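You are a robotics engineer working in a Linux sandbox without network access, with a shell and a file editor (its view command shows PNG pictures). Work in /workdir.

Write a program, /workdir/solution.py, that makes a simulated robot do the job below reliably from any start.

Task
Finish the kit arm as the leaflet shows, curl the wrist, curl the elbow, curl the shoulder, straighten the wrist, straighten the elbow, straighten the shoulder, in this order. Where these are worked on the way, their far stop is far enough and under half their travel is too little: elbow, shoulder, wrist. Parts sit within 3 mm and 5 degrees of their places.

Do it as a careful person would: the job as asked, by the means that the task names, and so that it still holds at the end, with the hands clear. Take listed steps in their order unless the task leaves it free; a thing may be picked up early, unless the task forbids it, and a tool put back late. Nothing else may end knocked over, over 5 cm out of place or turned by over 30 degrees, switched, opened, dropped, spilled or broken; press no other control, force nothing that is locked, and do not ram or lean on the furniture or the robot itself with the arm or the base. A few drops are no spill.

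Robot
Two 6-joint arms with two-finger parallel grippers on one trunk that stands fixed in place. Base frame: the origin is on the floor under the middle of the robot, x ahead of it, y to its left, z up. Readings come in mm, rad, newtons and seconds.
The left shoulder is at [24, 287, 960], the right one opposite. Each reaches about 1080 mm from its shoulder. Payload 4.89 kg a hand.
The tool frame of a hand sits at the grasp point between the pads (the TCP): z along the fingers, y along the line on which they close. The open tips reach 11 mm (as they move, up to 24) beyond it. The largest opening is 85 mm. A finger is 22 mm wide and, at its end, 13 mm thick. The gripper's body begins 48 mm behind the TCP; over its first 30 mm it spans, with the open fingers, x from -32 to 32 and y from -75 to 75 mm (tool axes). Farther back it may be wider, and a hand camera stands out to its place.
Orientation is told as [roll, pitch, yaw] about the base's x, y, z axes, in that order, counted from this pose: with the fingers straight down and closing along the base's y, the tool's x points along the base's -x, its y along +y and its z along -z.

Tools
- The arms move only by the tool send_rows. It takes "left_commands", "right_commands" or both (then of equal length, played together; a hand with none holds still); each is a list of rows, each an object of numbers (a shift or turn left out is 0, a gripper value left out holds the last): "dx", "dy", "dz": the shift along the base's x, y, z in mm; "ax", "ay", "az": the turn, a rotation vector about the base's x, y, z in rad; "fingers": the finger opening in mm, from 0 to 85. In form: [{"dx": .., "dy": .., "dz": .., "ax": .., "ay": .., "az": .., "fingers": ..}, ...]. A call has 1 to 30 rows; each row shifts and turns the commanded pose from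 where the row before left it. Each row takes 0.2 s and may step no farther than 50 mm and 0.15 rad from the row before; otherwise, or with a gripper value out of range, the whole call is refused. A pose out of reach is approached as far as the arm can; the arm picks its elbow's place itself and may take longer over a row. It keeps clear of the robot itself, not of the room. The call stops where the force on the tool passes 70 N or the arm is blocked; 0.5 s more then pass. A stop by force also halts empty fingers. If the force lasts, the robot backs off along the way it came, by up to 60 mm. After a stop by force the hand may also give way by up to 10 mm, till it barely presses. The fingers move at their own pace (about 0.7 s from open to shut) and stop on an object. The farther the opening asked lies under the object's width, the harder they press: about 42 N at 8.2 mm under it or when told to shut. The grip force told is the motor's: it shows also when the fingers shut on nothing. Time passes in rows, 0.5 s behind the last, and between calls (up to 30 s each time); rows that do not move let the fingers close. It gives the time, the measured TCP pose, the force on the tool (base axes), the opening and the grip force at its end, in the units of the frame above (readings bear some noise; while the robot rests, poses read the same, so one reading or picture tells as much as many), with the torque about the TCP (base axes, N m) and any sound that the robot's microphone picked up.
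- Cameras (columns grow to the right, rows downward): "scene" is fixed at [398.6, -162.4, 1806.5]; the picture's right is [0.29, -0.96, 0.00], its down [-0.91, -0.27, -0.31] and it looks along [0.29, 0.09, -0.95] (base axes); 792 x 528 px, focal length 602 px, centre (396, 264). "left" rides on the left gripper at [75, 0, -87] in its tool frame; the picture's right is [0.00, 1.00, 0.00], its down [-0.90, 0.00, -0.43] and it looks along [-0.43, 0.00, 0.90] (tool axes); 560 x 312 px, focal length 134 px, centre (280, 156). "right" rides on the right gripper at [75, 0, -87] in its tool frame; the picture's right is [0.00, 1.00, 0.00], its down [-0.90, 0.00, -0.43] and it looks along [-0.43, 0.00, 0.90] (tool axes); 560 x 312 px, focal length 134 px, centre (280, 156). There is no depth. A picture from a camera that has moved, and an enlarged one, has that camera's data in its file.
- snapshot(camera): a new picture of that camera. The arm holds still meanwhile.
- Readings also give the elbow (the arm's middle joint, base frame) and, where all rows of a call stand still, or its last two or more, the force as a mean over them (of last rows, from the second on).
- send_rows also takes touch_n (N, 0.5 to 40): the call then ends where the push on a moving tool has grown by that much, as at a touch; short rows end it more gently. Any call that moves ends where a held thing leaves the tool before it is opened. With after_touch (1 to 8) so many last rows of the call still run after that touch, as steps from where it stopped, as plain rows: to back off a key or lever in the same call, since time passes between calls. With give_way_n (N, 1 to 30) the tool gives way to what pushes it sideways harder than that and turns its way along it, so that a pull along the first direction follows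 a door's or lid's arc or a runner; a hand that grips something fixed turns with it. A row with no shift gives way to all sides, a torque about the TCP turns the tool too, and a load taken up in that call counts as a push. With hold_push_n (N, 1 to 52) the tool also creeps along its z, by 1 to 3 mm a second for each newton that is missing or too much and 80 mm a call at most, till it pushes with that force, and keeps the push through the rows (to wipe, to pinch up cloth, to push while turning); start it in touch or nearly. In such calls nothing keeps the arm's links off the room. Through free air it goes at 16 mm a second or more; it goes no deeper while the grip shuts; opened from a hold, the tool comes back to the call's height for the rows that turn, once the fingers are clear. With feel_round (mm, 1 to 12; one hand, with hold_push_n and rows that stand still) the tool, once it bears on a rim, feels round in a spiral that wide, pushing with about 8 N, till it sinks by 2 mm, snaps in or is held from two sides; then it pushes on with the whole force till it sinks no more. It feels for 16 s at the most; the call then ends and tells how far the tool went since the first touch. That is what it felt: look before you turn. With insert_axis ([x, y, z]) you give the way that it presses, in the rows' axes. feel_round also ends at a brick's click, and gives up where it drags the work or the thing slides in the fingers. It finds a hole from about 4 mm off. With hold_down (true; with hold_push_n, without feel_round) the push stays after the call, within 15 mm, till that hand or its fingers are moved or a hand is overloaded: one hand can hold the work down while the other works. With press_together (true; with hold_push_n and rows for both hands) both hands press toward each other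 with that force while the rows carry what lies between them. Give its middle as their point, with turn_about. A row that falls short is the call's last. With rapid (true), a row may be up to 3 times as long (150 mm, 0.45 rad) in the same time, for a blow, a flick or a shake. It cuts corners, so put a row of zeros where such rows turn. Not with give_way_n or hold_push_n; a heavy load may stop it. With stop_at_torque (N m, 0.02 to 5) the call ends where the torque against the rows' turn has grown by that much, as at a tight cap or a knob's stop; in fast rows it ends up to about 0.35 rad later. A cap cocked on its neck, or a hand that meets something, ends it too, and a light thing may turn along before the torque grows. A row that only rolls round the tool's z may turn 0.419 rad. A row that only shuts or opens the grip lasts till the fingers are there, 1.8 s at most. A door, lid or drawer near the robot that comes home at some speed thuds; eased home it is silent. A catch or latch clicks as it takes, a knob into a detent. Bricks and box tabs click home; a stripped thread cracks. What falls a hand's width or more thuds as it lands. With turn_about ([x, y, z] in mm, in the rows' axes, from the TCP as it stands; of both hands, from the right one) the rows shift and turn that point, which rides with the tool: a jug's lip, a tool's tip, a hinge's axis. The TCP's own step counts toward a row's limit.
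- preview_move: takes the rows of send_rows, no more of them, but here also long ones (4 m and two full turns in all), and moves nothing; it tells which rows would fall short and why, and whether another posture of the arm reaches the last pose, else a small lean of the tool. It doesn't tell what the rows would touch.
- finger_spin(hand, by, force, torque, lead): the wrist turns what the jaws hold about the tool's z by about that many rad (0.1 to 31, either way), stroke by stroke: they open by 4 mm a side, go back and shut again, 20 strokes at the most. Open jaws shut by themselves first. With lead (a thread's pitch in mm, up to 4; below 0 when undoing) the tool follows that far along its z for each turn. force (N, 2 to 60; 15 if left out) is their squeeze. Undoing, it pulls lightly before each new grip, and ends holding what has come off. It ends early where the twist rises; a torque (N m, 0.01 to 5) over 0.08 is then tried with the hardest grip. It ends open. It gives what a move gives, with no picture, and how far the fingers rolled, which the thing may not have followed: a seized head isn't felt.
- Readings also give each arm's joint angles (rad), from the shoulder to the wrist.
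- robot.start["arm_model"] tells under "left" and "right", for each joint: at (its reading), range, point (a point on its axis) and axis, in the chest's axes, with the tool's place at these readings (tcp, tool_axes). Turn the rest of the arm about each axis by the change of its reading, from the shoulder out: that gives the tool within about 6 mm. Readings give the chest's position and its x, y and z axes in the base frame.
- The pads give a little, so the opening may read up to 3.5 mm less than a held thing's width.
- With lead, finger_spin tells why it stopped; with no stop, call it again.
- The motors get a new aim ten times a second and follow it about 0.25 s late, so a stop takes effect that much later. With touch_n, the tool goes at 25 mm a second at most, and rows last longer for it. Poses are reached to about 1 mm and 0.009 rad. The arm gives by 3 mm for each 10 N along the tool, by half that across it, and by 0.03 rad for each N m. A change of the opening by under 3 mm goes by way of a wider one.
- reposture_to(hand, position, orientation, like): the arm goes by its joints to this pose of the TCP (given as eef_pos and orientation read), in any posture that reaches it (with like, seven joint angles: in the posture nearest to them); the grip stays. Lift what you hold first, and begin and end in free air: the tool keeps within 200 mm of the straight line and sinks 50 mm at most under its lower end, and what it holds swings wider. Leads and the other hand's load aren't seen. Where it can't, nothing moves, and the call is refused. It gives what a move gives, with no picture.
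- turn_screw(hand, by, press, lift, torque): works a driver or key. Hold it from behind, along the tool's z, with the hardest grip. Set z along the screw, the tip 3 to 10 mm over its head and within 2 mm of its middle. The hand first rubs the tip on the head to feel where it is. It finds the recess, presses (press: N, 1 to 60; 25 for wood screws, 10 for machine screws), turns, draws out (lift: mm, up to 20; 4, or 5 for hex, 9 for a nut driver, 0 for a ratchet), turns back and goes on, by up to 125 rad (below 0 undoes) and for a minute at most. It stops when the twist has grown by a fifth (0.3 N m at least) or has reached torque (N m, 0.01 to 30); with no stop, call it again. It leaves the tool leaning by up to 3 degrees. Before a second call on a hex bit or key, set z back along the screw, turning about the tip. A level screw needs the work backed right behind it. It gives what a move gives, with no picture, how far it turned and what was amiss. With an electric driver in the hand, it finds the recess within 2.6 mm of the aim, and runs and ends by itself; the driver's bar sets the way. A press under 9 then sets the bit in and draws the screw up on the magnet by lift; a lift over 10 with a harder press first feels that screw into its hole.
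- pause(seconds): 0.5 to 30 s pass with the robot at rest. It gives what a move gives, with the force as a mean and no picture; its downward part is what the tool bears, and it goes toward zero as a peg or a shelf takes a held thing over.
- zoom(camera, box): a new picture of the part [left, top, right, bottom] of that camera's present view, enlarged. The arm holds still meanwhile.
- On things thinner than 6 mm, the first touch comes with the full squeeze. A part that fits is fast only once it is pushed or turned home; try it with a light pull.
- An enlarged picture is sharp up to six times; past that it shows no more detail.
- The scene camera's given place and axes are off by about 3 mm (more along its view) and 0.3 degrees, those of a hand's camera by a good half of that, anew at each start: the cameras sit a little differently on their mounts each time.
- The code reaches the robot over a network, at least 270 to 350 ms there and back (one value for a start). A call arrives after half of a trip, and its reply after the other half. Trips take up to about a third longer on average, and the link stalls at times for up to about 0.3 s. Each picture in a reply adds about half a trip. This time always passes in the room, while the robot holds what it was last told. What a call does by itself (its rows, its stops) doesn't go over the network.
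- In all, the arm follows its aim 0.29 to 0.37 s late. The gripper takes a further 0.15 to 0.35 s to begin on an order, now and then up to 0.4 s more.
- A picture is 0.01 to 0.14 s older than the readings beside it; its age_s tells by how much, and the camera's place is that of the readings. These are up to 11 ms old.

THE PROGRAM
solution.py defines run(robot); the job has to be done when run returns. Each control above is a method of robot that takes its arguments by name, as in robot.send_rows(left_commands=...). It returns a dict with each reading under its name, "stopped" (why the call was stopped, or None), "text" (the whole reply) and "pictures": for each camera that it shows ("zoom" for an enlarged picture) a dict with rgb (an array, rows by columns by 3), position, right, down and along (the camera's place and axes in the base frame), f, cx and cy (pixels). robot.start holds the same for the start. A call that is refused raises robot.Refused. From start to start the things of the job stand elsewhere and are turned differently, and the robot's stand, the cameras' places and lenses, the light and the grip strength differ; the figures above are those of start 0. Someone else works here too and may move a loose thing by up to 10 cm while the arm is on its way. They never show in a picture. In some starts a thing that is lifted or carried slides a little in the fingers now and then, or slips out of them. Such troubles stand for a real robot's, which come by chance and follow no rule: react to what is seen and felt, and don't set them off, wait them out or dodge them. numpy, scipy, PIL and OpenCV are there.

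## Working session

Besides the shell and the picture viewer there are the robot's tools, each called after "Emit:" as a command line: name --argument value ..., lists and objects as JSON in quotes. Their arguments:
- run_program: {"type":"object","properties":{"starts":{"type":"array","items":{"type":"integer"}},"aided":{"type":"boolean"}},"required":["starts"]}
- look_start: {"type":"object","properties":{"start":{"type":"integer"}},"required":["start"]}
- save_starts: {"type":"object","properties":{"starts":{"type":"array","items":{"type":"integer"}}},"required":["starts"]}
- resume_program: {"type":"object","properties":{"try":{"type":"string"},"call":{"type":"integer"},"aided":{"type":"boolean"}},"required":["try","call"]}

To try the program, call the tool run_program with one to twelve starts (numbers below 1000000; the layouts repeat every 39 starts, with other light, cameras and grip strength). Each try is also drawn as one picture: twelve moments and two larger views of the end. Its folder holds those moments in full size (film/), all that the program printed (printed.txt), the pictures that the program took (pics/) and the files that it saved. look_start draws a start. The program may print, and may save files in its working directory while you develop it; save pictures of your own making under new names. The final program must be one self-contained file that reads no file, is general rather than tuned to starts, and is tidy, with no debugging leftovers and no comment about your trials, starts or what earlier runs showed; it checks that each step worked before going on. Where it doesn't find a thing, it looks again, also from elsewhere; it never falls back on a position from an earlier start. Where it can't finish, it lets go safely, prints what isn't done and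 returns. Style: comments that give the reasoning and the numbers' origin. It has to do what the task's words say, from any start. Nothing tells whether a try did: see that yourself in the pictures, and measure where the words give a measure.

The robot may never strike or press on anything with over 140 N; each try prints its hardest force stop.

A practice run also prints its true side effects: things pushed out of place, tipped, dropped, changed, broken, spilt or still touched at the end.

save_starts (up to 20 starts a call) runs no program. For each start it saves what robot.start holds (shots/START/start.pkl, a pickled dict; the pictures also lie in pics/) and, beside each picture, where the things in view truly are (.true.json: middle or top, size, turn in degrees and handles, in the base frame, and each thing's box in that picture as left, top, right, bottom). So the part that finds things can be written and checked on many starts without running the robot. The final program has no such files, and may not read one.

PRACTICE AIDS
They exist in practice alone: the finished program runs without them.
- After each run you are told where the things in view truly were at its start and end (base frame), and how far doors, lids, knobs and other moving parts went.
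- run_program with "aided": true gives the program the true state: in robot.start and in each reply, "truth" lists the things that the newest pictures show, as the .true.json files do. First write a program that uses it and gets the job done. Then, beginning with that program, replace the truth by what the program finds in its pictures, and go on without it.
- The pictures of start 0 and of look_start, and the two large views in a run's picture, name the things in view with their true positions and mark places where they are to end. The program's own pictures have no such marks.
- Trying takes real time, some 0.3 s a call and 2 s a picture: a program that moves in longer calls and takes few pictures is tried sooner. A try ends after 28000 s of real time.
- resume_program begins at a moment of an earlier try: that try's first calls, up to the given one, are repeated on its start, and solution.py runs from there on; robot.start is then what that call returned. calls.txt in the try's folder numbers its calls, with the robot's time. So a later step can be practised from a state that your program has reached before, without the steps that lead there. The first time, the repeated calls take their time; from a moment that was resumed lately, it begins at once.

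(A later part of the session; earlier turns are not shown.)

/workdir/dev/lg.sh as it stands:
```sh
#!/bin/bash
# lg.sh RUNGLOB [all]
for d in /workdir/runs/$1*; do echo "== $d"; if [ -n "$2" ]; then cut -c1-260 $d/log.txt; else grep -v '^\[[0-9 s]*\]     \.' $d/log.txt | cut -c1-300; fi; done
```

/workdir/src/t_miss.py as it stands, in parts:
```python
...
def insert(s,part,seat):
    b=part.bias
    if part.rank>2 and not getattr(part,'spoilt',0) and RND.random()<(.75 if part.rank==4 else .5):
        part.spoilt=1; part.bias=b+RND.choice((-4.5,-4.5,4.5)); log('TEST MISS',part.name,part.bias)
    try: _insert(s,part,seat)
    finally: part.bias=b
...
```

```bash
cd /workdir; dev/lg.sh 025_start254 | grep -v 'search\|free_hand' | cut -c1-230 | sed -n 1,90p
```

```text
== /workdir/runs/025_start254
[5 5s] find_kit ->  kit 608.6 37.7 745.6 | 0.0 0.0 -44.8 true [607.0, 30.0, 827.0] cam [ 75.   -0.8 -87.6] share 0.42 ov0-2 cpu 5
[12 5s] take_stock ->  battery True err [2.2 8.9 4.1] yaw 0.4 tilt 0/0; servo board True err [2.  8.4 4. ] yaw -0.1 tilt 0/0; receiver True err [1.5 8.9 2.2] yaw 0.2 tilt 0/0; claw servo True err [2.  8.2 3.6] yaw 0.7 tilt 0/0; cl
[12 5s] plan battery ->  battery left w37/49 t[10, 10] h7.0/0  cpu 1
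[21 49s] survey ->  kit 606.5 29.3 738.8 | 0.0 0.0 -44.9 true [607.0, 30.0, 827.0] cam [ 75.4  -1.3 -87.3] share 0.81 ov9-14 cpu 7
[21 49s] plan battery ->  battery left w37/49 t[10, 10] h7.0/0  cpu 1
[23 57s] confirm battery ->  True err [ 2.3 -3.5 -1.9] yaw 1.0 tilt 0/0 share 0.82 ov15-15 cpu 1
[23 57s] plan battery ->  battery left w37/49 t[10, 10] h7.0/0  cpu 1
[25 61s] confirm battery ->  True err [ 1.8 -3.2 -1.8] yaw 0.8 tilt 0/0 share 0.80 ov16-16 cpu 1
[30 73s] pick_up battery ->  gap 36.9  cpu 0
[33 80s] measure_load battery ->  moved -0.7 1.3 -0.3 | -0.0 0.4 0.4 err [-4.1 -1.6 -2.3] yaw 0.3 tilt 0/0 angles 0.0/0.0 0.0/0.0 0.0/0.0 kit 605.2 30.5 738.8 | 0.0 0.0 -44.9 share 0.71 ov17-17 cpu 0
[40 93s] lower_in battery ->  True at -2.9 -0.1 3.8 | 0.1 1.1 0.1 catches 0  cpu 0
[43 97s] check_seat battery left ->  True at 0.4 -0.2 0.4 | 0.3 0.3 -0.2 err [-3.7 -1.4 -1.9] yaw -0.1 tilt 0/0 ev 0.72 share 0.84 ov18-18 cpu 0
[43 97s] plan servo board ->  servo board left w46/58 t[0, 0] h7.0/0  cpu 0
[43 97s] plan servo board ->  servo board left w46/58 t[0, 0] h7.0/0  cpu 0
[45 103s] confirm servo board ->  True err [ 3.1 -1.2 -2.7] yaw 0.1 tilt 0/0 share 0.62 ov19-19 cpu 2
[45 103s] plan servo board ->  servo board left w46/58 t[0, 0] h7.0/0  cpu 0
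[47 107s] confirm servo board ->  True err [ 2.8 -1.3 -2.6] yaw 0.1 tilt 0/0 share 0.69 ov20-20 cpu 1
[55 123s] pick_up servo board ->  gap 46.1  cpu 0
[58 130s] measure_load servo board ->  moved -0.1 -1.6 0.9 | 0.2 0.7 0.2 err [-2.8 -0.8 -2.5] yaw 0.4 tilt 1/1 angles 0.0/0.0 0.0/0.0 0.0/0.0 kit 603.8 28.7 738.8 | 0.0 0.0 -44.9 share 0.68 ov21-21 cpu 1
[68 144s] lower_in servo board ->  True at 0.1 0.2 1.3 | 0.3 -0.3 -0.2 catches 1  cpu 0
[71 147s] check_seat servo board left ->  True at 0.0 0.0 0.0 | 0.0 0.0 0.0 err [-2.4 -1.2 -3.8] yaw 0.2 tilt 0/1 ev 0.72 share 0.74 ov22-22 cpu 0
[71 147s] plan receiver ->  receiver left w16/28 t[0, 0] h5.0/0  cpu 1
[71 147s] plan receiver ->  receiver left w16/28 t[0, 0] h5.0/0  cpu 1
[73 154s] confirm receiver ->  True err [-3.2 -1.6 -4.4] yaw 0.3 tilt 0/0 share 0.83 ov23-23 cpu 1
[73 154s] plan receiver ->  receiver left w16/28 t[0, 0] h5.0/0  cpu 1
[75 158s] confirm receiver ->  True err [-3.1 -1.8 -4.1] yaw 0.2 tilt 0/0 share 0.80 ov24-24 cpu 1
[80 170s] pick_up receiver ->  gap 15.9  cpu 0
[83 176s] measure_load receiver ->  moved -0.0 -1.7 0.8 | 0.4 -0.3 0.3 err [-3.7 -1.1 -3.2] yaw 0.1 tilt 1/1 angles 0.0/0.0 0.0/0.0 0.0/0.0 kit 603.9 28.7 738.8 | 0.0 0.0 -44.8 share 0.76 ov25-25 cpu 0
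[92 189s] lower_in receiver ->  True at 0.1 0.0 3.9 | 0.2 0.1 0.1 catches 1  cpu 0
[95 192s] check_seat receiver left ->  False at 0.5 0.1 1.0 | 1.4 1.2 0.9 err [-2.7  0.1 -6. ] yaw 1.1 tilt 2/16 ev 0.72 share 0.39 ov26-26 cpu 0
[95 192s] PRINT the receiver does not sit in its place
[98 200s] check_seat receiver left ->  False at -1.8 -2.5 -0.6 | 4.2 -1.1 -0.2 err [ 0.2  1.8 -7.6] yaw -0.1 tilt 4/16 ev 0.72 share 0.33 ov27-27 cpu 0
[102 206s] inspect receiver ->  w 12.1 err [ 1.2 -1.6 -0.9] yaw 0.2 tilt 16/16 share 0.45 ov28-29 cpu 17
[102 206s] locate receiver ->  err [ 1.2 -1.6 -0.9] yaw 0.2 tilt 16/16 share 0.45 ov27-29 cpu 18
[102 206s] plan receiver ->  receiver left w36/48 t[25, 20] h7.0/4  cpu 0
[104 227s] confirm receiver ->  True err [ 1.7 -3.5 -2.6] yaw 0.3 tilt 16/16 share 0.82 ov30-30 cpu 1
[104 227s] plan receiver ->  receiver left w36/48 t[26, 20] h5.0/6  cpu 0
[106 230s] confirm receiver ->  True err [ 1.9 -3.6 -2.4] yaw 0.2 tilt 16/16 share 0.81 ov31-31 cpu 1
[114 245s] pick_up receiver ->  gap 35.8  cpu 0
[117 248s] measure_load receiver ->  moved 1.4 0.3 -0.1 | -0.1 0.5 0.0 err [ 1.4 -3.5 -2.3] yaw 1.2 tilt 1/1 angles 0.0/0.0 0.0/0.0 0.0/0.0 kit 605.9 28.7 738.8 | 0.0 0.0 -44.9 share 0.75 ov32-32 cpu 1
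[132 268s] lower_in receiver ->  True at 0.3 0.4 0.8 | -0.1 0.3 0.1 catches 1  cpu 0
[135 271s] check_seat receiver left ->  True at 0.4 0.2 1.0 | 0.7 0.1 -0.7 err [ 1.7 -3.2 -2. ] yaw 0.5 tilt 1/0 ev 0.69 share 0.82 ov33-33 cpu 0
[137 281s] check_seat receiver left ->  True at 0.0 0.2 -1.0 | -1.2 0.1 -0.5 err [ 2.4 -0.2 -4. ] yaw 0.6 tilt 1/0 ev 0.38 share 0.49 ov34-34 cpu 1
[148 297s] check_seat receiver left ->  True at -0.8 0.1 -0.7 | -1.1 0.3 -0.5 err [ 2.7 -0.3 -3.6] yaw -0.4 tilt 1/0 ev 0.33 share 0.46 ov35-35 cpu 0
[148 297s] push_home receiver ->  catches 1  cpu 2
[148 297s] plan receiver ->  receiver left w36/48 t[11, 10] h5.0/-6  cpu 1
[148 297s] plan receiver ->  receiver left w36/48 t[11, 10] h5.0/-6  cpu 1
[150 307s] confirm receiver ->  True err [ 0.9 -2.8 -3.7] yaw -0.2 tilt 1/0 share 0.51 ov36-36 cpu 1
[158 322s] pick_up receiver ->  gap 36.0  cpu 0
[162 332s] measure_load receiver ->  moved 0.2 -0.0 0.3 | -0.7 -0.1 0.1 err [-1.6  2.1 -3.3] yaw 0.8 tilt 1/1 angles 0.0/0.0 0.0/0.0 0.0/0.0 kit 608.0 30.5 738.8 | 0.0 0.0 -44.9 share 0.63 ov37-37 cpu 0
[172 346s] lower_in receiver ->  True at 0.5 -0.6 -0.1 | 0.1 -0.1 0.2 catches 1  cpu 0
[175 350s] check_seat receiver left ->  True at 1.8 -2.5 -2.0 | -0.5 1.2 -0.3 err [-0.2  3.4 -5. ] yaw -0.2 tilt 1/0 ev 0.71 share 0.82 ov38-38 cpu 0
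[177 358s] check_seat receiver left ->  False at 1.8 0.7 -0.5 | -3.4 -0.8 0.2 err [-2.   0.3 -3.5] yaw 0.3 tilt 4/0 ev 0.71 share 0.39 ov39-39 cpu 0
[177 358s] push_home receiver ->  catches 1  cpu 1
[177 358s] plan receiver -> FAIL Trouble('there is no way to grip the receiver')   cpu 3
[177 358s] PRINT there is no way to grip the receiver
[180 366s] check_seat receiver left ->  True at 1.6 0.6 -1.0 | -2.2 0.4 -0.2 err [-2.9  0.3 -4. ] yaw -0.1 tilt 2/0 ev 0.31 share 0.40 ov40-40 cpu 0
[180 366s] locate receiver ->  err [-2.9  0.3 -4. ] yaw -0.1 tilt 2/0 share 0.40 ov40-40 cpu 1
[182 369s] check_seat receiver left ->  True at 1.6 0.6 -0.5 | -4.6 1.3 -0.5 err [-1.9  0.3 -3.5] yaw -0.5 tilt 5/0 ev 0.35 share 0.41 ov41-41 cpu 0
[193 385s] check_seat receiver left ->  False at 0.0 -0.1 -0.4 | -3.4 -0.5 -0.2 err [-3.6 -0.5 -3.4] yaw 0.0 tilt 3/0 ev 0.35 share 0.29 ov42-42 cpu 0
[193 385s] push_home receiver -> FAIL Trouble('the receiver does not sit in its place')   cpu 1
[193 385s] PRINT the receiver does not sit in its place
[196 390s] check_seat receiver left ->  False at 1.5 2.6 -0.9 | -1.7 1.7 -0.3 err [-5.   2.5 -3.8] yaw -0.2 tilt 2/0 ev 0.35 share 0.38 ov43-43 cpu 0
[200 397s] inspect receiver ->  w 10.2 err [ 1.1 -2.5 -2.4] yaw 0.2 tilt 1/0 share 0.46 ov44-45 cpu 18
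[200 397s] locate receiver ->  err [ 1.1 -2.5 -2.4] yaw 0.2 tilt 1/0 share 0.46 ov43-45 cpu 18
[200 397s] plan receiver ->  receiver left w36/48 t[1, 0] h4.0/0  cpu 0
[202 418s] confirm receiver ->  True err [ 1.2 -2.6 -2.9] yaw 0.4 tilt 1/0 share 0.78 ov46-46 cpu 1
[208 431s] pick_up receiver ->  gap 36.0  cpu 0
[211 434s] measure_load receiver ->  moved 1.6 0.0 -0.3 | -0.1 -0.5 0.6 err [ 1.6 -3.7 -3.1] yaw 0.5 tilt 0/2 angles 0.0/0.0 0.0/0.0 0.0/0.0 kit 606.3 27.9 738.8 | 0.0 0.0 -44.8 share 0.76 ov47-47 cpu 1
[221 448s] lower_in receiver ->  True at -0.4 -0.0 0.2 | -0.1 0.3 0.3 catches 1  cpu 0
[224 451s] check_seat receiver left ->  True at -0.2 -2.0 -1.5 | 0.4 -0.7 -1.0 err [ 1.  -2.9 -4.5] yaw 0.0 tilt 1/0 ev 0.76 share 0.82 ov48-48 cpu 0
[226 460s] check_seat receiver left ->  True at -0.2 0.6 -1.3 | -2.6 -1.1 -0.5 err [ 1.9  0.5 -4.3] yaw 0.7 tilt 3/0 ev 0.33 share 0.43 ov49-49 cpu 0
[237 476s] check_seat receiver left ->  True at -0.2 -0.9 -1.0 | 0.3 -1.2 -0.6 err [ 0.6  1.2 -3.9] yaw 0.4 tilt 1/0 ev 0.33 share 0.47 ov50-50 cpu 0
[237 476s] push_home receiver ->  catches 1  cpu 2
[237 476s] plan receiver ->  receiver left w36/48 t[20, 20] h5.0/6  cpu 0
[237 476s] plan receiver ->  receiver left w36/48 t[20, 20] h5.0/6  cpu 0
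[240 486s] confirm receiver ->  True err [ 2.1 -4.8 -3.3] yaw -0.7 tilt 1/0 share 0.36 ov51-51 cpu 1
[240 486s] plan receiver ->  receiver left w36/48 t[10, 10] h4.0/-7  cpu 1
[242 491s] confirm receiver ->  True err [-0.  -2.9 -3.5] yaw 0.2 tilt 1/0 share 0.82 ov52-52 cpu 1
[242 491s] plan receiver ->  receiver left w36/48 t[10, 10] h4.0/7  cpu 0
[244 494s] confirm receiver ->  True err [ 1.1 -3.6 -3.1] yaw -0.3 tilt 1/0 share 0.83 ov53-53 cpu 1
[250 507s] pick_up receiver ->  gap 36.1  cpu 0
[253 510s] measure_load receiver ->  moved -0.4 0.1 -10.9 | -0.6 0.1 -0.2 err [  3.2  -2.1 -13.5] yaw -0.9 tilt 0/1 angles 0.0/0.0 0.0/0.0 0.0/0.0 kit 606.1 28.4 738.8 | 0.0 0.0 -44.8 share 0.36 ov54-54 cpu 0
[262 522s] lower_in receiver ->  True at -0.2 0.1 -8.4 | 0.1 0.2 -0.1 catches 1  cpu 0
[265 525s] check_seat receiver left ->  True at 1.4 -1.3 -0.2 | -3.9 0.9 0.5 err [ 1.8 -3.9 -3.2] yaw 0.5 tilt 4/8 ev 0.73 share 0.81 ov55-55 cpu 0
[267 534s] check_seat receiver left ->  False at 0.9 1.8 -0.7 | -0.9 1.6 0.5 err [ 4.2 -1.8 -3.7] yaw 0.6 tilt 2/8 ev 0.73 share 0.40 ov56-56 cpu 0
[267 534s] push_home receiver ->  catches 1  cpu 1
[267 534s] plan receiver ->  receiver left w36/48 t[16, 20] h4.0/7  cpu 0
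[267 534s] plan receiver ->  receiver left w36/48 t[16, 20] h4.0/7  cpu 0
```

```bash
cd /workdir; dev/lg.sh 025_start251 all | grep -v 'search\|free_hand' | grep -A32 'pick_up claw ->' | cut -c1-200 | head -40;  dev/lg.sh 025_start251 | grep -v 'search\|free_hand' | grep -A28 'claw does not sit' | cut -c1-200 | head -30
```

```text
[246 606s] pick_up claw ->  gap 19.3  cpu 0
[246 606s] TEST MISS claw -3.5
[247 614s]     . r 30   [735.7, -173.0, 946.9] F [1.1, -0.3, -0.1] T [-0.01, 0.0, -0.04] gap 18.6 20.1  
[248 617s]     . r 11   [708.2, -49.3, 1075.1] F [0.4, 0.3, 0.1] T [-0.01, 0.0, 0.01] gap 18.6 19.5  
[249 617s] measure_load claw ->  moved -0.3 -0.0 0.2 | 0.2 1.0 -0.0 err [ 0.1 -0.6 -1.3] yaw -0.5 tilt 1/0 angles -0.6/-0.0 0.9/-0.0 -0.8/-0.0 kit 707.9 -50.6 742.1 | -0.0 -0.0 0.2 share 0.62 ov64-64 
[250 620s]     . r 3   [707.9, -45.0, 1063.4] F [0.0, 0.0, -0.1] T [0.01, -0.01, 0.0] gap 18.6 19.9  
[251 621s]     . r 1   [707.7, -45.0, 1065.1] F [-0.9, -0.2, -0.3] T [-0.01, -0.02, -0.02] gap 18.6 19.8  
[252 622s]     . r 1   [707.6, -45.1, 1063.9] F [0.7, 0.8, -0.3] T [0.02, 0.01, 0.04] gap 18.6 20.3  
[253 623s]     . r 1   [708.7, -44.9, 1064.8] F [-0.2, 0.1, 0.6] T [-0.02, 0.02, 0.03] gap 18.6 19.8  
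[254 624s]     . r 1   [707.7, -45.8, 1064.8] F [0.6, 0.3, 0.2] T [0.0, 0.02, 0.0] gap 18.6 19.6  
[255 626s]     . r 3   [707.9, -45.8, 1061.6] F [-1.3, 0.2, 0.1] T [0.01, 0.01, 0.03] gap 18.6 20.2  
[256 628s]     . r 3   [707.9, -45.7, 1058.3] F [0.0, -0.2, 1.2] T [-0.03, -0.01, -0.02] gap 18.6 19.6  
[257 629s]     . r 3   [709.1, -45.8, 1056.1] F [-0.1, 0.4, -0.6] T [-0.03, 0.06, -0.01] gap 18.6 20.5  
[258 631s]     . r 3   [708.7, -45.7, 1053.1] F [-0.2, 0.3, 1.1] T [-0.01, -0.04, 0.01] gap 18.6 20.0  
[259 632s]     . r 3   [708.7, -45.9, 1052.7] F [0.6, 0.0, 5.9] T [-0.08, 0.01, -0.02] gap 18.6 20.0  
[260 634s]     . r 3   [708.3, -47.1, 1052.2] F [1.4, -1.6, 11.2] T [-0.19, -0.01, 0.0] gap 18.6 19.6  
[261 636s]     . r 3   [708.6, -47.5, 1050.3] F [-1.6, -2.2, 13.3] T [-0.22, -0.05, -0.01] gap 18.6 19.7  
[262 637s]     . r 3   [708.6, -46.6, 1048.5] F [-2.9, -2.2, 15.4] T [-0.21, 0.11, 0.01] gap 18.6 19.6  
[263 638s]     . r 1   [708.3, -46.3, 1048.6] F [0.5, -0.6, 4.1] T [-0.04, -0.02, 0.01] gap 18.6 19.4  
[263 638s] lower_in claw ->  True at -2.6 0.3 2.1 | 0.0 -0.3 -0.2 catches 3  cpu 0
[264 640s]     . r 3  31.2 [708.3, -46.0, 1046.7] F [0.8, 0.9, 0.4] T [-0.02, -0.03, -0.02] gap 31.4 0.1  heard: thud
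[265 642s]     . r 4   [707.3, -45.0, 1102.3] F [-0.1, 0.4, 0.2] T [0.0, 0.04, 0.0] gap 31.4 0.0  
[266 642s] check_seat claw right ->  False at -0.0 -0.7 0.2 | -0.4 -0.6 0.4 err [-203.5 -259.5  292.3] yaw -56.4 tilt 0/90 ev 0.53 share 0.24 ov65-65 cpu 0
[266 642s] PRINT the claw does not sit in its place
[267 646s]     . r 4 {'touch_n': 15}  [708.8, -42.0, 1155.9] F [0.5, -0.6, 0.0] T [0.0, 0.01, 0.03] gap 31.4 0.0  
[268 651s]     . r 15  85.0 [560.1, -48.5, 1052.0] F [-0.2, 0.6, -1.1] T [-0.01, 0.03, 0.0] gap 84.6 0.1  
[270 651s] measure_arm ->  angles -0.0/0.0 0.0/0.0 6.9/6.9 share 0.66 ov66-67 cpu 2
[270 651s]   bend plan wrist right w30 to 0 z=[ 1.  0. -0.]
[271 657s]     . r 8  45.8 [639.2, -52.2, 998.3] F [0.5, 0.3, -1.0] T [0.0, 0.0, 0.0] gap 46.1 0.0  
[272 660s]     . r 10 {'touch_n': 5}  [694.4, -52.0, 998.8] F [-0.7, 0.2, 0.0] T [-0.03, 0.0, 0.03] gap 46.1 0.2  
[273 662s]     . r 3  24.8 [694.4, -52.0, 998.8] F [0.4, 0.3, 0.1] T [-0.06, 0.01, 0.11] gap 30.2 12.3  
[274 665s]     . r 4 {'touch_n': 18}  [694.3, -49.8, 998.9] F [-1.1, -4.8, -0.5] T [0.34, 0.03, -0.16] gap 30.2 11.2  
[275 667s]     . r 3  45.8 [694.3, -49.8, 998.9] F [-0.1, -0.8, -0.6] T [-0.01, -0.02, 0.01] gap 46.3 0.1  
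[266 642s] PRINT the claw does not sit in its place
[270 651s] measure_arm ->  angles -0.0/0.0 0.0/0.0 6.9/6.9 share 0.66 ov66-67 cpu 2
[270 651s]   bend plan wrist right w30 to 0 z=[ 1.  0. -0.]
[276 669s] swing wrist ->  angles -0.0/-0.0 0.0/-0.0 0.0/-0.0  cpu 0
[279 672s] measure_arm ->  angles -0.1/-0.0 0.0/-0.0 0.1/-0.0 share 0.66 ov68-69 cpu 3
[281 678s] check_seat claw right ->  False at 0.8 0.2 0.1 | 3.1 1.2 0.5 err [-203.6 -260.1  292.2] yaw -56.6 tilt 4/90 ev 0.53 share 0.12 ov70-70 cpu 1
[285 685s] inspect claw ->  w 1.4 err [-211.  -258.9  296.8] yaw -55.9 tilt 15/90 share 0.42 ov71-72 cpu 28
[294 717s] changed_areas ->  [[562.0, -191.0], [682.0, 42.0], [571.0, 94.0], [737.0, -249.0], [751.0, 48.0], [826.0, -53.0]] share 0.42 ov73-78 cpu 1
[298 737s] inspect claw ->  w 0.2 err [ -68.2 -269.4   21.9] yaw -53.9 tilt 143/90 share 0.27 ov79-80 cpu 23
[302 768s] inspect claw ->  w -1.4 err [-230.2 -434.5   17.1] yaw 3.4 tilt 180/90 share 0.14 ov81-82 cpu 25
[306 801s] inspect claw ->  w 0.0 err [-227.5 -514.5    8.5] yaw -23.2 tilt 90/90 share 0.15 ov83-84 cpu 23
[315 848s] inspect claw ->  w 1.9 err [-268.1 -367.2   20.4] yaw -56.5 tilt 171/90 share 0.29 ov85-86 cpu 25
[319 880s] inspect claw ->  w -1.2 err [-155.9 -368.1    0.4] yaw -57.2 tilt 90/90 share 0.17 ov87-88 cpu 24
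[336 950s] inspect claw ->  w -0.3 err [-266.  -365.    18.3] yaw -58.5 tilt 168/90 share 0.17 ov89-90 cpu 24
[353 1019s] inspect claw ->  w 0.6 err [-238.2 -515.8    8.3] yaw -23.5 tilt 90/90 share 0.19 ov91-92 cpu 24
[357 1052s] inspect claw ->  w -2.6 err [-411.5  103.9   18.2] yaw -87.5 tilt 68/90 share 0.06 ov93-94 cpu 24
[361 1084s] inspect claw ->  w -0.9 err [-237.7 -422.7    0.8] yaw -56.3 tilt 90/90 share 0.22 ov95-96 cpu 22
[378 1149s] inspect claw ->  w 1.3 err [-268.6 -515.8   18.9] yaw -58.1 tilt 167/90 share 0.34 ov97-98 cpu 22
[382 1179s] inspect claw ->  w 0.9 err [-266.1 -443.7   15.5] yaw -56.2 tilt 168/90 share 0.43 ov99-100 cpu 22
[386 1209s] inspect claw ->  w 1.0 err [-265.7 -496.4   20. ] yaw -59.5 tilt 153/90 share 0.31 ov101-102 cpu 22
[386 1209s] locate claw -> FAIL Trouble('the claw is not to be seen') err [-204.4 -261.   292.2] yaw -56.3 tilt 4/90 share 0.31 ov70-102 cpu 405
[386 1209s] PRINT the claw is not to be seen
[389 1234s] measure_arm ->  angles -0.0/-0.0 0.0/-0.0 0.1/-0.0 share 0.66 ov103-104 cpu 3
[391 1240s] check_seat claw right ->  False at -0.5 0.2 0.3 | 3.2 -3.6 -0.3 err [-203.6 -257.1  292.3] yaw -57.4 tilt 5/90 ev 0.53 share 0.13 ov105-105 cpu 0
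[395 1248s] inspect claw ->  w 0.2 err [-205.2 -259.1  290.8] yaw -57.4 tilt 166/90 share 0.38 ov106-107 cpu 28
[404 1280s] changed_areas ->  [[562.0, -191.0], [683.0, 42.0], [570.0, 94.0], [737.0, -249.0], [752.0, 49.0], [826.0, -53.0]] share 0.38 ov108-113 cpu 1
[408 1299s] inspect claw ->  w -0.1 err [ -69.8 -286.1   17.1] yaw -62.4 tilt 180/90 share 0.17 ov114-115 cpu 22
[412 1329s] inspect claw ->  w -2.1 err [-229.8 -433.8   16.2] yaw 5.1 tilt 177/90 share 0.14 ov116-117 cpu 23
[416 1363s] inspect claw ->  w -0.8 err [-165.3 -195.    47.2] yaw 33.6 tilt 160/90 share 0.14 ov118-119 cpu 24
```

```bash
cd /workdir; dev/lg.sh 025_start254 | grep -v 'search\|free_hand' | cut -c1-230 | sed -n 91,150p; cat src/c_vision.py
```

```text
[269 543s] confirm receiver ->  True err [ 1.5 -3.4 -2. ] yaw 0.1 tilt 8/8 share 0.44 ov57-57 cpu 1
[275 555s] pick_up receiver ->  gap 36.1  cpu 0
[278 558s] measure_load receiver ->  moved 1.6 0.9 -0.9 | -0.4 -0.3 0.6 err [ 1.6 -4.7 -2.2] yaw -0.0 tilt 0/2 angles 0.0/0.0 0.0/0.0 0.0/0.0 kit 605.7 28.3 738.8 | 0.0 0.0 -44.9 share 0.75 ov58-58 cpu 0
[288 572s] lower_in receiver ->  True at -0.5 0.7 -1.3 | 0.2 0.0 0.1 catches 1  cpu 0
[291 576s] check_seat receiver left ->  True at -0.0 -0.3 1.0 | -6.4 0.0 -0.2 err [ 1.9 -3.7 -2. ] yaw 0.1 tilt 6/8 ev 0.80 share 0.83 ov59-59 cpu 0
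[293 584s] check_seat receiver left ->  True at -0.5 -0.5 -0.9 | -4.9 0.8 -0.1 err [ 2.7 -0.1 -3.9] yaw 0.0 tilt 5/8 ev 0.33 share 0.46 ov60-60 cpu 0
[303 599s] check_seat receiver left ->  True at -0.8 -0.1 -0.8 | -1.0 -0.5 -0.2 err [ 1.4  0.  -3.8] yaw -0.1 tilt 1/5 ev 0.29 share 0.46 ov61-61 cpu 0
[303 599s] push_home receiver ->  catches 1  cpu 2
[303 599s] plan receiver ->  receiver left w36/48 t[19, 20] h4.0/7  cpu 0
[303 599s] plan receiver ->  receiver left w36/48 t[19, 20] h4.0/7  cpu 0
[305 609s] confirm receiver ->  True err [ 2.2 -5.  -3.5] yaw -0.3 tilt 1/5 share 0.80 ov62-62 cpu 1
[311 621s] pick_up receiver ->  gap 36.0  cpu 0
[314 624s] measure_load receiver ->  moved -0.0 1.4 -0.5 | -0.9 -0.1 0.1 err [ 4.3 -4.4 -3.9] yaw 0.2 tilt 1/5 angles 0.0/0.0 0.0/0.0 0.0/0.0 kit 605.5 28.3 738.8 | 0.0 0.0 -44.9 share 0.54 ov63-63 cpu 0
[326 640s] lower_in receiver ->  True at -0.9 1.1 -2.1 | 0.3 0.1 0.0 catches 1  cpu 0
[329 644s] check_seat receiver left ->  True at 1.2 -1.6 1.0 | 0.8 0.4 0.3 err [ 1.1 -3.5 -2. ] yaw 0.6 tilt 1/0 ev 0.81 share 0.83 ov64-64 cpu 1
[332 653s] check_seat receiver left ->  False at 0.9 2.1 -1.5 | -0.6 -0.1 0.6 err [ 5.3 -3.  -4.5] yaw 0.8 tilt 1/0 ev 0.81 share 0.24 ov65-65 cpu 0
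[332 653s] push_home receiver ->  catches 1  cpu 1
[332 653s] plan receiver ->  receiver left w36/48 t[1, 0] h4.0/0  cpu 0
[332 653s] plan receiver ->  receiver left w36/48 t[1, 0] h4.0/0  cpu 0
[334 662s] confirm receiver ->  True err [ 0.5 -3.1 -2.4] yaw 0.6 tilt 1/0 share 0.56 ov66-66 cpu 1
[341 675s] pick_up receiver ->  gap 35.8  cpu 0
[344 678s] measure_load receiver ->  moved 0.1 0.3 -0.9 | 0.3 -0.1 0.2 err [ 2.2 -1.7 -2.6] yaw 0.5 tilt 0/1 angles 0.0/0.0 0.0/0.0 0.0/0.0 kit 607.5 26.6 738.8 | 0.0 0.0 -44.9 share 0.55 ov67-67 cpu 1
[351 688s] lower_in receiver ->  True at -1.1 0.8 -0.1 | 0.1 0.1 -0.2 catches 2  cpu 0
[354 692s] check_seat receiver left ->  True at 0.0 0.0 0.0 | 0.0 0.0 0.0 err [ 0.7 -2.9 -3. ] yaw 0.1 tilt 0/1 ev 0.80 share 0.85 ov68-68 cpu 0
[354 692s] plan claw servo ->  claw servo left w12/24 t[0, 0] h9.0/0  cpu 1
[354 692s] plan claw servo ->  claw servo left w12/24 t[0, 0] h9.0/0  cpu 1
[356 699s] confirm claw servo ->  True err [ 1.8 -3.4 -3.2] yaw 0.8 tilt 0/0 share 0.70 ov69-69 cpu 1
[356 699s] plan claw servo ->  claw servo left w12/24 t[0, 0] h9.0/0  cpu 1
[358 703s] confirm claw servo ->  True err [ 1.6 -3.  -3.2] yaw 0.1 tilt 0/0 share 0.74 ov70-70 cpu 1
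[363 715s] pick_up claw servo ->  gap 12.2  cpu 0
[363 715s] TEST MISS claw servo -4.0
[365 720s] measure_load claw servo -> FAIL Trouble('the claw servo does not hang in the fingers as it should') moved 0.3 -0.3 0.1 | -0.1 -0.1 0.1 err [-2.7 -1.8 -2.9] yaw 0.4 tilt 0/0 angles -0.4/0.0 -0.4/0.0 -0.7/0.0 kit 604.1 28
[365 720s] PRINT the claw servo does not hang in the fingers as it should
[371 735s] set_down claw servo ->    cpu 1
[377 744s] measure_arm ->  angles -0.3/0.0 0.8/0.0 -6.3/0.0 share 0.54 ov72-75 cpu 5
[377 744s] plan claw servo ->  claw servo left w12/24 t[0, 6] h9.0/0  cpu 1
[377 744s] plan claw servo ->  claw servo left w12/24 t[0, 6] h9.0/0  cpu 1
[379 754s] confirm claw servo ->  True err [-3.1 -1.2 -3. ] yaw 0.1 tilt 0/0 share 0.71 ov76-76 cpu 1
[379 754s] plan claw servo ->  claw servo left w12/24 t[0, 6] h9.0/0  cpu 1
[381 758s] confirm claw servo ->  True err [-3.  -1.2 -2.9] yaw -0.5 tilt 0/0 share 0.72 ov77-77 cpu 1
[385 769s] pick_up claw servo ->  gap 12.2  cpu 0
[388 774s] measure_load claw servo -> FAIL Trouble('the claw servo does not hang in the fingers as it should') moved -0.3 0.2 0.2 | -0.0 0.1 -0.0 err [-1.7 -2.1 -2.1] yaw 0.2 tilt 6/5 angles -0.5/0.0 0.4/0.0 -6.5/0.0 kit 605.8 30.
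[388 774s] PRINT the claw servo does not hang in the fingers as it should
[394 790s] set_down claw servo ->    cpu 1
[403 805s] measure_arm ->  angles 0.1/0.0 0.1/0.0 -6.4/0.0 share 0.58 ov79-84 cpu 8
[403 805s] plan claw servo ->  claw servo left w12/24 t[0, 6] h9.0/0  cpu 1
[403 805s] plan claw servo ->  claw servo left w12/24 t[0, 6] h9.0/0  cpu 1
[405 814s] confirm claw servo ->  True err [-3.1 -0.7 -3.1] yaw 0.5 tilt 0/0 share 0.69 ov85-85 cpu 1
[405 814s] plan claw servo ->  claw servo left w12/24 t[0, 6] h9.0/0  cpu 1
[407 817s] confirm claw servo ->  True err [-3.1 -1.  -2.9] yaw -0.4 tilt 0/0 share 0.70 ov86-86 cpu 1
[414 831s] pick_up claw servo ->  gap 12.2  cpu 0
[416 835s] measure_load claw servo -> FAIL Trouble('the claw servo does not hang in the fingers as it should') moved -0.1 0.1 0.1 | -0.1 0.0 -0.0 err [-2.1 -3.  -2.2] yaw -0.1 tilt 6/6 angles 0.0/0.0 -0.3/0.0 -6.6/0.0 kit 605.7 30
[416 835s] PRINT the claw servo does not hang in the fingers as it should
[422 850s] set_down claw servo ->    cpu 1
[428 860s] measure_arm ->  angles -0.3/0.0 0.7/0.0 -3.6/0.0 share 0.57 ov88-91 cpu 6
[428 860s] plan claw servo ->  claw servo left w12/24 t[0, 3] h9.0/0  cpu 1
[428 860s] plan claw servo ->  claw servo left w12/24 t[0, 3] h9.0/0  cpu 1
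[430 871s] confirm claw servo ->  True err [-3.  -0.6 -2.9] yaw 0.7 tilt 0/0 share 0.70 ov92-92 cpu 1
[430 871s] plan claw servo ->  claw servo left w12/24 t[0, 3] h9.0/0  cpu 1
[432 874s] confirm claw servo ->  True err [-3.1 -0.6 -2.8] yaw 0.1 tilt 0/0 share 0.70 ov93-93 cpu 1

# ---------------------------------------------------------------- measuring in pictures

class Camera(Thing):
    """The fixed camera, or one that rides on a hand. Fitting corrects its pose."""

    def __init__(self, robot, name, hand=None):
        self.robot, self.name, self.lens = robot, name, robot.start["pictures"][name]
        place = shift(*self.lens["position"])
        axes = np.array([self.lens[axis] for axis in ("right", "down", "along")])
        place[:3, :3] = Rotation.from_matrix(axes.T).as_matrix()
        # The places told with later pictures are not used: they lie up to 2 mm beside the hand's readings.
        super().__init__(None, inv(hand.pose) @ place if hand else place, hand)

    def look(self, points, margin=0.):
        """An enlarged picture that holds the points, with margin mm around them."""
        local = carry(inv(self.world()), points)
        depth = local[:, 2:].clip(20)
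        size, focal = np.array(self.lens["rgb"].shape[1::-1], float), self.lens["f"]
        low, high = ([self.lens["cx"], self.lens["cy"]] + pick(focal * (local[:, :2] + pad) / depth, 0)
                     for pick, pad in ((np.min, -margin), (np.max, margin)))
        half = size / 2 * ((high - low) / size).max().clip(1 / 6, 1)     # sharp up to six times
        middle = ((low + high) / 2).clip(half, size - half)
        box = [*map(float, middle - half), *map(float, middle + half)]
        return View(self.robot.call("zoom", camera=self.name, box=box)["pictures"]["zoom"], self)


class View:
    """A picture, with its camera and with where that camera's hand was when it was taken."""

    def __init__(self, picture, camera):
        self.rgb, self.camera, hand = picture["rgb"], camera, camera.parent
        self.focal, self.centre = picture["f"], np.array([picture["cx"], picture["cy"]])
        self.tool = hand.pose if hand else None
        self.screens = [Thing(hand_screen(hand.gap), hand.pose)] if hand else []
        # The power lifts the edges of dark parts; the blur takes the grain off.
        self.smooth = cv2.GaussianBlur(255 * (self.rgb.astype(np.float32) / 255) ** .8, (0, 0), .7)

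    def eye(self):
        return self.camera.world(self)

    def loosened(self):
        """The same picture with a camera of its own, which a fit may move without moving the real one."""
        view = copy.copy(self)
        view.camera = Thing(None, self.eye())
        return view

    def project(self, points):
        """Pixels and depths of points of the base frame."""
        local = carry(inv(self.eye()), points)
        depth = np.maximum(local[..., 2], 1.)
        return self.centre + self.focal * local[..., :2] / depth[..., None], depth

    def holds(self, pixels, border=4):
        return ((pixels > border) & (pixels < np.array(self.rgb.shape[1::-1]) - border)).all(-1)

    def off_centre(self, point):
        return abs(self.project(point)[0] / self.rgb.shape[1::-1] - .5).max()

    def edge_near(self, pixels, normals, reach):
        """Offset along each normal to the best edge within reach (pixels), and that edge's contrast."""
        steps = np.arange(-math.ceil(reach) - 2, math.ceil(reach) + 2.1, .5)
        profile = 0
        for aside in (-1.5, 0, 1.5):
            at = pixels[:, None] + steps[:, None] * normals[:, None] + aside * normals[:, None, ::-1] * [-1, 1]
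            profile = profile + cv2.remap(self.smooth, (at - .5).astype(np.float32), None, cv2.INTER_CUBIC,
                                          borderMode=cv2.BORDER_REPLICATE) / 3
        slope = norm(profile[:, 2:] - profile[:, :-2], axis=2)
        before, here, after, steps = slope[:, :-2], slope[:, 1:-1], slope[:, 2:], steps[2:-2]
        merit = here * ((here > before) & (here >= after)) * np.exp(-.85 * (steps / reach) ** 2)
        best = np.arange(len(pixels)), merit.argmax(1)
        bulge = np.minimum(before[best] - 2 * here[best] + after[best], -1e-6)
        offset = steps[best[1]] + np.clip(.25 * (before[best] - after[best]) / bulge, -.25, .25)
        return offset, np.where(merit[best] > 0, here[best], 0)


class Edges:
    """The edges of one thing that a view should show, each paired with the nearest edge in the picture."""

    def __init__(self, thing, view, others, reach):
        self.thing, self.view = thing, view
        shape, pose, eye = thing.shape, thing.world(view), view.eye()
        points = carry(pose, shape.points)
        pixels, depth = view.project(points)
        seen = view.holds(pixels) & (depth > 20) & shape.edges_seen(carry(inv(pose), eye[:3, 3]))
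        for other in others + (view.screens if thing.screened else []):
            if other is not thing and seen.any():
                back = inv(other.world(view))
                seen[seen] = ~other.shape.hides(carry(back, eye[:3, 3]), carry(back, points[seen]))
        self.count = int(seen.sum())
        if not self.count:
            return
        self.points, pixels, depth = points[seen], pixels[seen], depth[seen]
        along = view.project(self.points + .01 * shape.tangents[seen] @ pose[:3, :3].T)[0] - pixels
        self.normals = along[:, ::-1] * [1, -1] / (norm(along, axis=1)[:, None] + 1e-12)
        self.scale = view.focal / np.median(depth)                    # pixels per mm
        self.reach = max(1.5, reach * self.scale)
        self.offsets, contrast = view.edge_near(pixels, self.normals, self.reach)
        self.lengths = shape.weights[seen]
        self.trust = contrast ** 2 / (contrast ** 2 + 12 ** 2)        # grain reaches about 5 grey levels
        slant = ((pixels - view.centre) * self.normals).sum(1, keepdims=True)
        self.slopes = np.hstack([self.normals * view.focal, -slant]) @ eye[:3, :3].T / depth[:, None]

    def rates(self, free):
        """Pixels that each edge moves along its normal, per shift and turn of a thing about its own axes."""
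        sign = int(self.thing.rides_on(free)) - int(self.view.camera is free)
        pose = free.world(self.view)
        spin = np.cross(self.points - pose[:3, 3], self.slopes)
        return sign * np.hstack([self.slopes @ pose[:3, :3], spin @ pose[:3, :3]])


def find_edges(things, views, others, reach):
    found = [Edges(thing, view, [*things, *others], reach) for view in views for thing in things]
    return [edges for edges in found if edges.count]


def borne(found, within, faint_too=False):
    """The length of the edges that the pictures bear out within so many mm (or a pixel)."""
    return sum((e.lengths * (e.trust > .2 if faint_too else e.trust) * (abs(e.offsets) < max(1, within * e.scale))).sum()
               for e in found)


def support(found, within):
    return borne(found, within) / (sum(e.lengths.sum() for e in found) + 10)


def evidence(thing, views, others):
    """How many more edges are borne out with the thing than without it, as a share of its own.

    Its edges may well coincide with those of what it covers, so its own support alone can mislead.
    """
    both, without = (find_edges(things, views, [], .4) for things in ([thing, *others], others))
    return (borne(both, .3) - borne(without, .3)) / (sum(e.lengths.sum() for e in both if e.thing is thing) + 10)


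def choose(thing, poses, views, things, others=(), costs=0.):
    """Puts the thing at that one of the poses where the edges of all things are best borne out."""
    def merit(pose):
        thing.pose = pose
        found = find_edges(things, views, others, 2.)
        return support(found, .7) + support(found, 1.5)

    thing.pose = poses[np.argmax(np.array([merit(pose) for pose in poses]) - costs)]


def fit(things, views, free, others=(), reach=2.):
    """Moves the free things until the edges of all things lie on those in the pictures.

    free tells for a thing or camera how far it may be off, along (mm) and about (degrees) its own
    axes; 0 holds it. The others only hide edges. reach (mm) is how far edges are looked for at first.
    Returns the support of the first thing: 0.5 to 0.85 where it is there, under 0.4 where it is not.
    """
    stiffness = 1 / (np.concatenate([np.multiply(s, [1, 1, 1, DEG, DEG, DEG]) for s in free.values()]) + 1e-6) ** 2
    gone = np.zeros(len(stiffness))
    for reach in [reach * .7 ** k for k in range(12) if reach * .7 ** k > .4] + [.4, .4]:
        found = find_edges(things, views, others, reach)
        if not found:
            break
        rates = np.vstack([np.hstack([edges.rates(thing) for thing in free]) for edges in found])
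        offsets = np.concatenate([edges.offsets for edges in found])
        weights = np.concatenate([edges.trust * edges.lengths for edges in found])
        slack = np.concatenate([np.full(edges.count, max(.5, edges.reach / 4)) for edges in found])
        step = np.zeros_like(gone)
        for _ in range(6):
            # Cauchy weights let edges that belong to something else fall out. Neighbouring
            # samples err together, so ten of them count as one.
            weighted = rates.T * (weights / (slack ** 2 + (offsets - rates @ step) ** 2) / 10)
            step = np.linalg.solve(weighted @ rates + np.diag(stiffness), weighted @ offsets - stiffness * gone)
        gone += step
        for thing, (x, y, z, *spin) in zip(free, step.reshape(-1, 6)):
            thing.pose = thing.pose @ shift(x, y, z) @ turn(*spin)
    return support([edges for edges in found if edges.thing is things[0]], .3)


def fit_loose(shape, pose, views, spreads, others, cameras=()):
    """Fits a loose shape, with spreads about level axes through its middle. Returns its support and the thing."""
    pivot = Thing(None, shift(*carry(pose, shape.middle)))
    thing = Thing(shape, inv(pivot.pose) @ pose, pivot)
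    # From one posture of the arm to the next, its readings err by about 1 mm.
    return fit([thing], views, {pivot: spreads, **dict.fromkeys(cameras, (.7, .7, 0, 0, 0, 0))}, others, 3), thing
```

```bash
cd /workdir; cat dev/view.py | head -20; python - <<'E'
import sys; sys.path.insert(0,'/workdir/dev')
import cv2,numpy as np
ims=[cv2.imread(f'/workdir/runs/025_start254/ov_{k:03d}.jpg') for k in (13,14,21,25)]
ims=[cv2.resize(i,(840,468)) for i in ims]
cv2.imwrite('/tmp/m.png',np.vstack([np.hstack(ims[:2]),np.hstack(ims[2:])]))
E
```

```text
import pickle,sys,numpy as np,cv2
from PIL import Image
def load(run):
    import glob
    d=glob.glob(f'/workdir/runs/{run}*')[0]
    return pickle.load(open(d+'/shots.pkl','rb'))
def mont(ims,cols,out,scale=1):
    H=max(i.shape[0] for i in ims);W=max(i.shape[1] for i in ims)
    rows=(len(ims)+cols-1)//cols
    a=np.zeros((rows*H,cols*W,3),np.uint8)
    for k,i in enumerate(ims):
        a[k//cols*H:k//cols*H+i.shape[0],k%cols*W:k%cols*W+i.shape[1]]=i
    if scale!=1: a=cv2.resize(a,None,fx=scale,fy=scale,interpolation=cv2.INTER_AREA if scale<1 else cv2.INTER_CUBIC)
    Image.fromarray(a).save(out)
if __name__=='__main__':
    S=load(sys.argv[1]); idx=eval(sys.argv[2]); cols=int(sys.argv[3]); sc=float(sys.argv[4]) if len(sys.argv)>4 else 1
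    ims=[]
    for i in idx:
        im=np.ascontiguousarray(S[i]['rgb']).copy(); cv2.putText(im,f"{i} {S[i]['tag']}",(5,15),0,.5,(255,255,0),1); ims.append(im)
    mont(ims,cols,'/tmp/v.png',sc)
```

View /tmp/m.png

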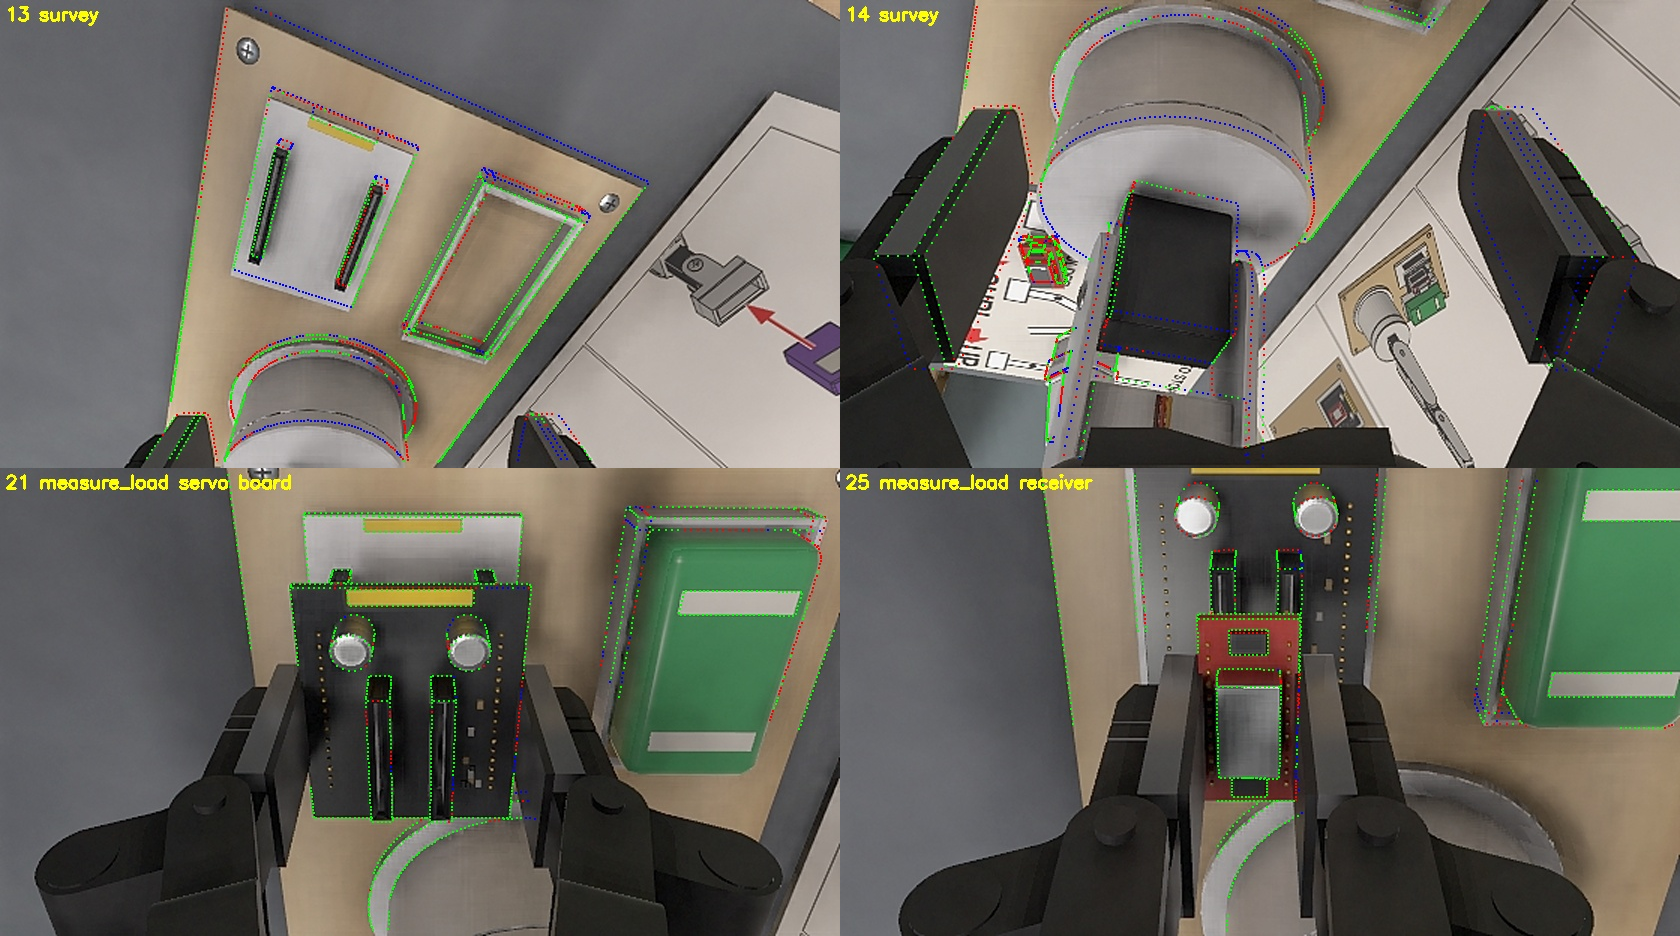

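```bash
cd /workdir; export OMP_NUM_THREADS=1 OPENBLAS_NUM_THREADS=1; dev/lg.sh 025_start261 | grep -B3 -A6 'kit does not' | cut -c1-220; ls dev; sed -n '/^def finger_ends/,/^def hand_screen/p' src/d_arm.py; dev/lg.sh 025_start254 all | sed -n 1,22p | grep '  \. ' | cut -c1-150
```

```text
[12 6s]   search claw 11.6s [(1.56, 475, 7, 757, 1.0), (1.5, 475, 7, 757, 1.0), (0.96, 539, -31, 757, 1.0), (0.93, 537, -30, 757, 1.0)] true [474.0, 7.0, 768.0]
[12 6s] take_stock ->  battery True err [  0.2   1.  -10.9] yaw 0.3 tilt 0/0; servo board True err [  0.6   0.7 -11. ] yaw 0.2 tilt 0/0; receiver True err [  0.7   0.1 -11.8] yaw 0.6 tilt 0/0; claw servo True err [  1.1 
[12 6s] plan battery ->  battery left w37/49 t[10, 10] h7.0/-0  cpu 1
[21 49s] survey -> FAIL Trouble('the kit does not look as it should') kit 643.9 -9.7 735.1 | 0.0 0.0 -44.9 true [642.0, -6.0, 827.0] cam [ 76.5   0.1 -86.8] share 0.32 ov9-14 cpu 7
[21 49s] PRINT the kit does not look as it should
[21 49s] free_hand ->    cpu 0
[21 49s] plan battery ->  battery left w37/49 t[10, 10] h7.0/-0  cpu 1
[30 72s] survey ->  kit 641.8 -5.6 741.7 | 0.0 0.0 -45.1 true [642.0, -6.0, 827.0] cam [ 76.    0.1 -87.3] share 0.70 ov15-20 cpu 7
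[30 72s] plan battery ->  battery left w37/49 t[10, 10] h7.0/0  cpu 1
[32 82s]   search battery 0.6s [(1.72, 676, 208, 751, 1.0), (1.71, 676, 208, 751, 1.0), (0.56, 668, 205, 751, 1.0), (0.55, 668, 205, 751, 1.0)] true [676.0, 208.0, 751.0]
[32 82s] confirm battery ->  True err [-0.   0.3  0.4] yaw 0.1 tilt 0/0 share 0.64 ov21-21 cpu 1
base.py
build.sh
cf1.py
cf2.py
cf3.py
cf4.py
cs1.py
d1.py
d2.py
d3.py
d4.py
data.py
e1.py
e10.py
e2.py
e3.py
e4.py
e5.py
e6.py
e7.py
e8.py
e9.py
edit.py
g1.py
g2.py
g3.py
g4.py
g5.py
g6.py
g7.py
g8.py
g9.py
geo.py
ins0.py
ins1.py
ins2.py
ins3.py
ins4.py
ins5.py
ins6.py
ins7.py
ins8.py
ins9.py
kin.py
lg.sh
ma1.py
ma2.py
ma3.py
ma4.py
mc.py
ml1.py
ml2.py
ortho.py
ov.py
park.py
pp.py
prof.py
s1.py
s2.py
s3.py
s4.py
sim.py
snap.py
tr.py
view.py
x1.py
y1.py
y2.py
y3.py
y4.py
y5.py
y6.py
y7.py
z1.py
z2.py
z3.py
z4.py
z5.py
z6.py
z7.py
z8.py
def finger_ends(gap):
    """The fingers as the hand's camera sees them: 22 mm wide with 5 mm corners, 1.6 mm of rubber on 5.1 of metal."""
    tip = tip_reach(gap) - .33
    rim = [(s * (6 + 5 * math.cos(a)), tip - 5 + 5 * math.sin(a))
           for s in (-1, 1) for a in np.linspace(0, math.pi / 2, 5)] + [(-11, tip - 37.4), (11, tip - 37.4)]
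    return Shape([[(x, s * (gap / 2 + y), z) for x, z in rim for y in layer]
                  for s in (-1, 1) for layer in ((.07, 1.6), (1.6, 6.7))], spacing=1.4)
[3 3s]     . l 6   [300.0, 409.0, 1199.7] F [0.4, -0.2, 0.5] T [-0.03, -0.01, 0.04] gap 85.4 0.2  
[4 5s]     . r 6   [298.1, -408.3, 1200.5] F [0.1, -0.4, 0.9] T [0.02, -0.01, 0.02] gap 85.0 0.0  
[13 34s]     . l 14  85.0 [656.3, 118.6, 954.7] F [0.5, 0.4, -0.1] T [-0.02, -0.01, 0.01] gap 85.4 0.1  
[16 42s]     . l 12  85.0 [678.8, 94.1, 843.4] F [0.0, -0.3, 0.2] T [-0.01, 0.05, -0.01] gap 85.4 0.0  
[19 49s]     . l 21  85.0 [661.6, 94.6, 846.1] F [-0.6, 0.4, 0.4] T [-0.02, 0.02, 0.03] gap 85.4 0.2  
[22 57s]     . l 14  49.0 [386.9, 11.3, 824.9] F [0.3, -0.5, 0.6] T [-0.01, -0.01, 0.01] gap 49.4 0.0  
[24 61s]     . l 2  49.0 [389.0, 6.7, 825.9] F [-0.1, 0.4, 0.1] T [0.0, -0.01, 0.01] gap 49.4 0.0  
```

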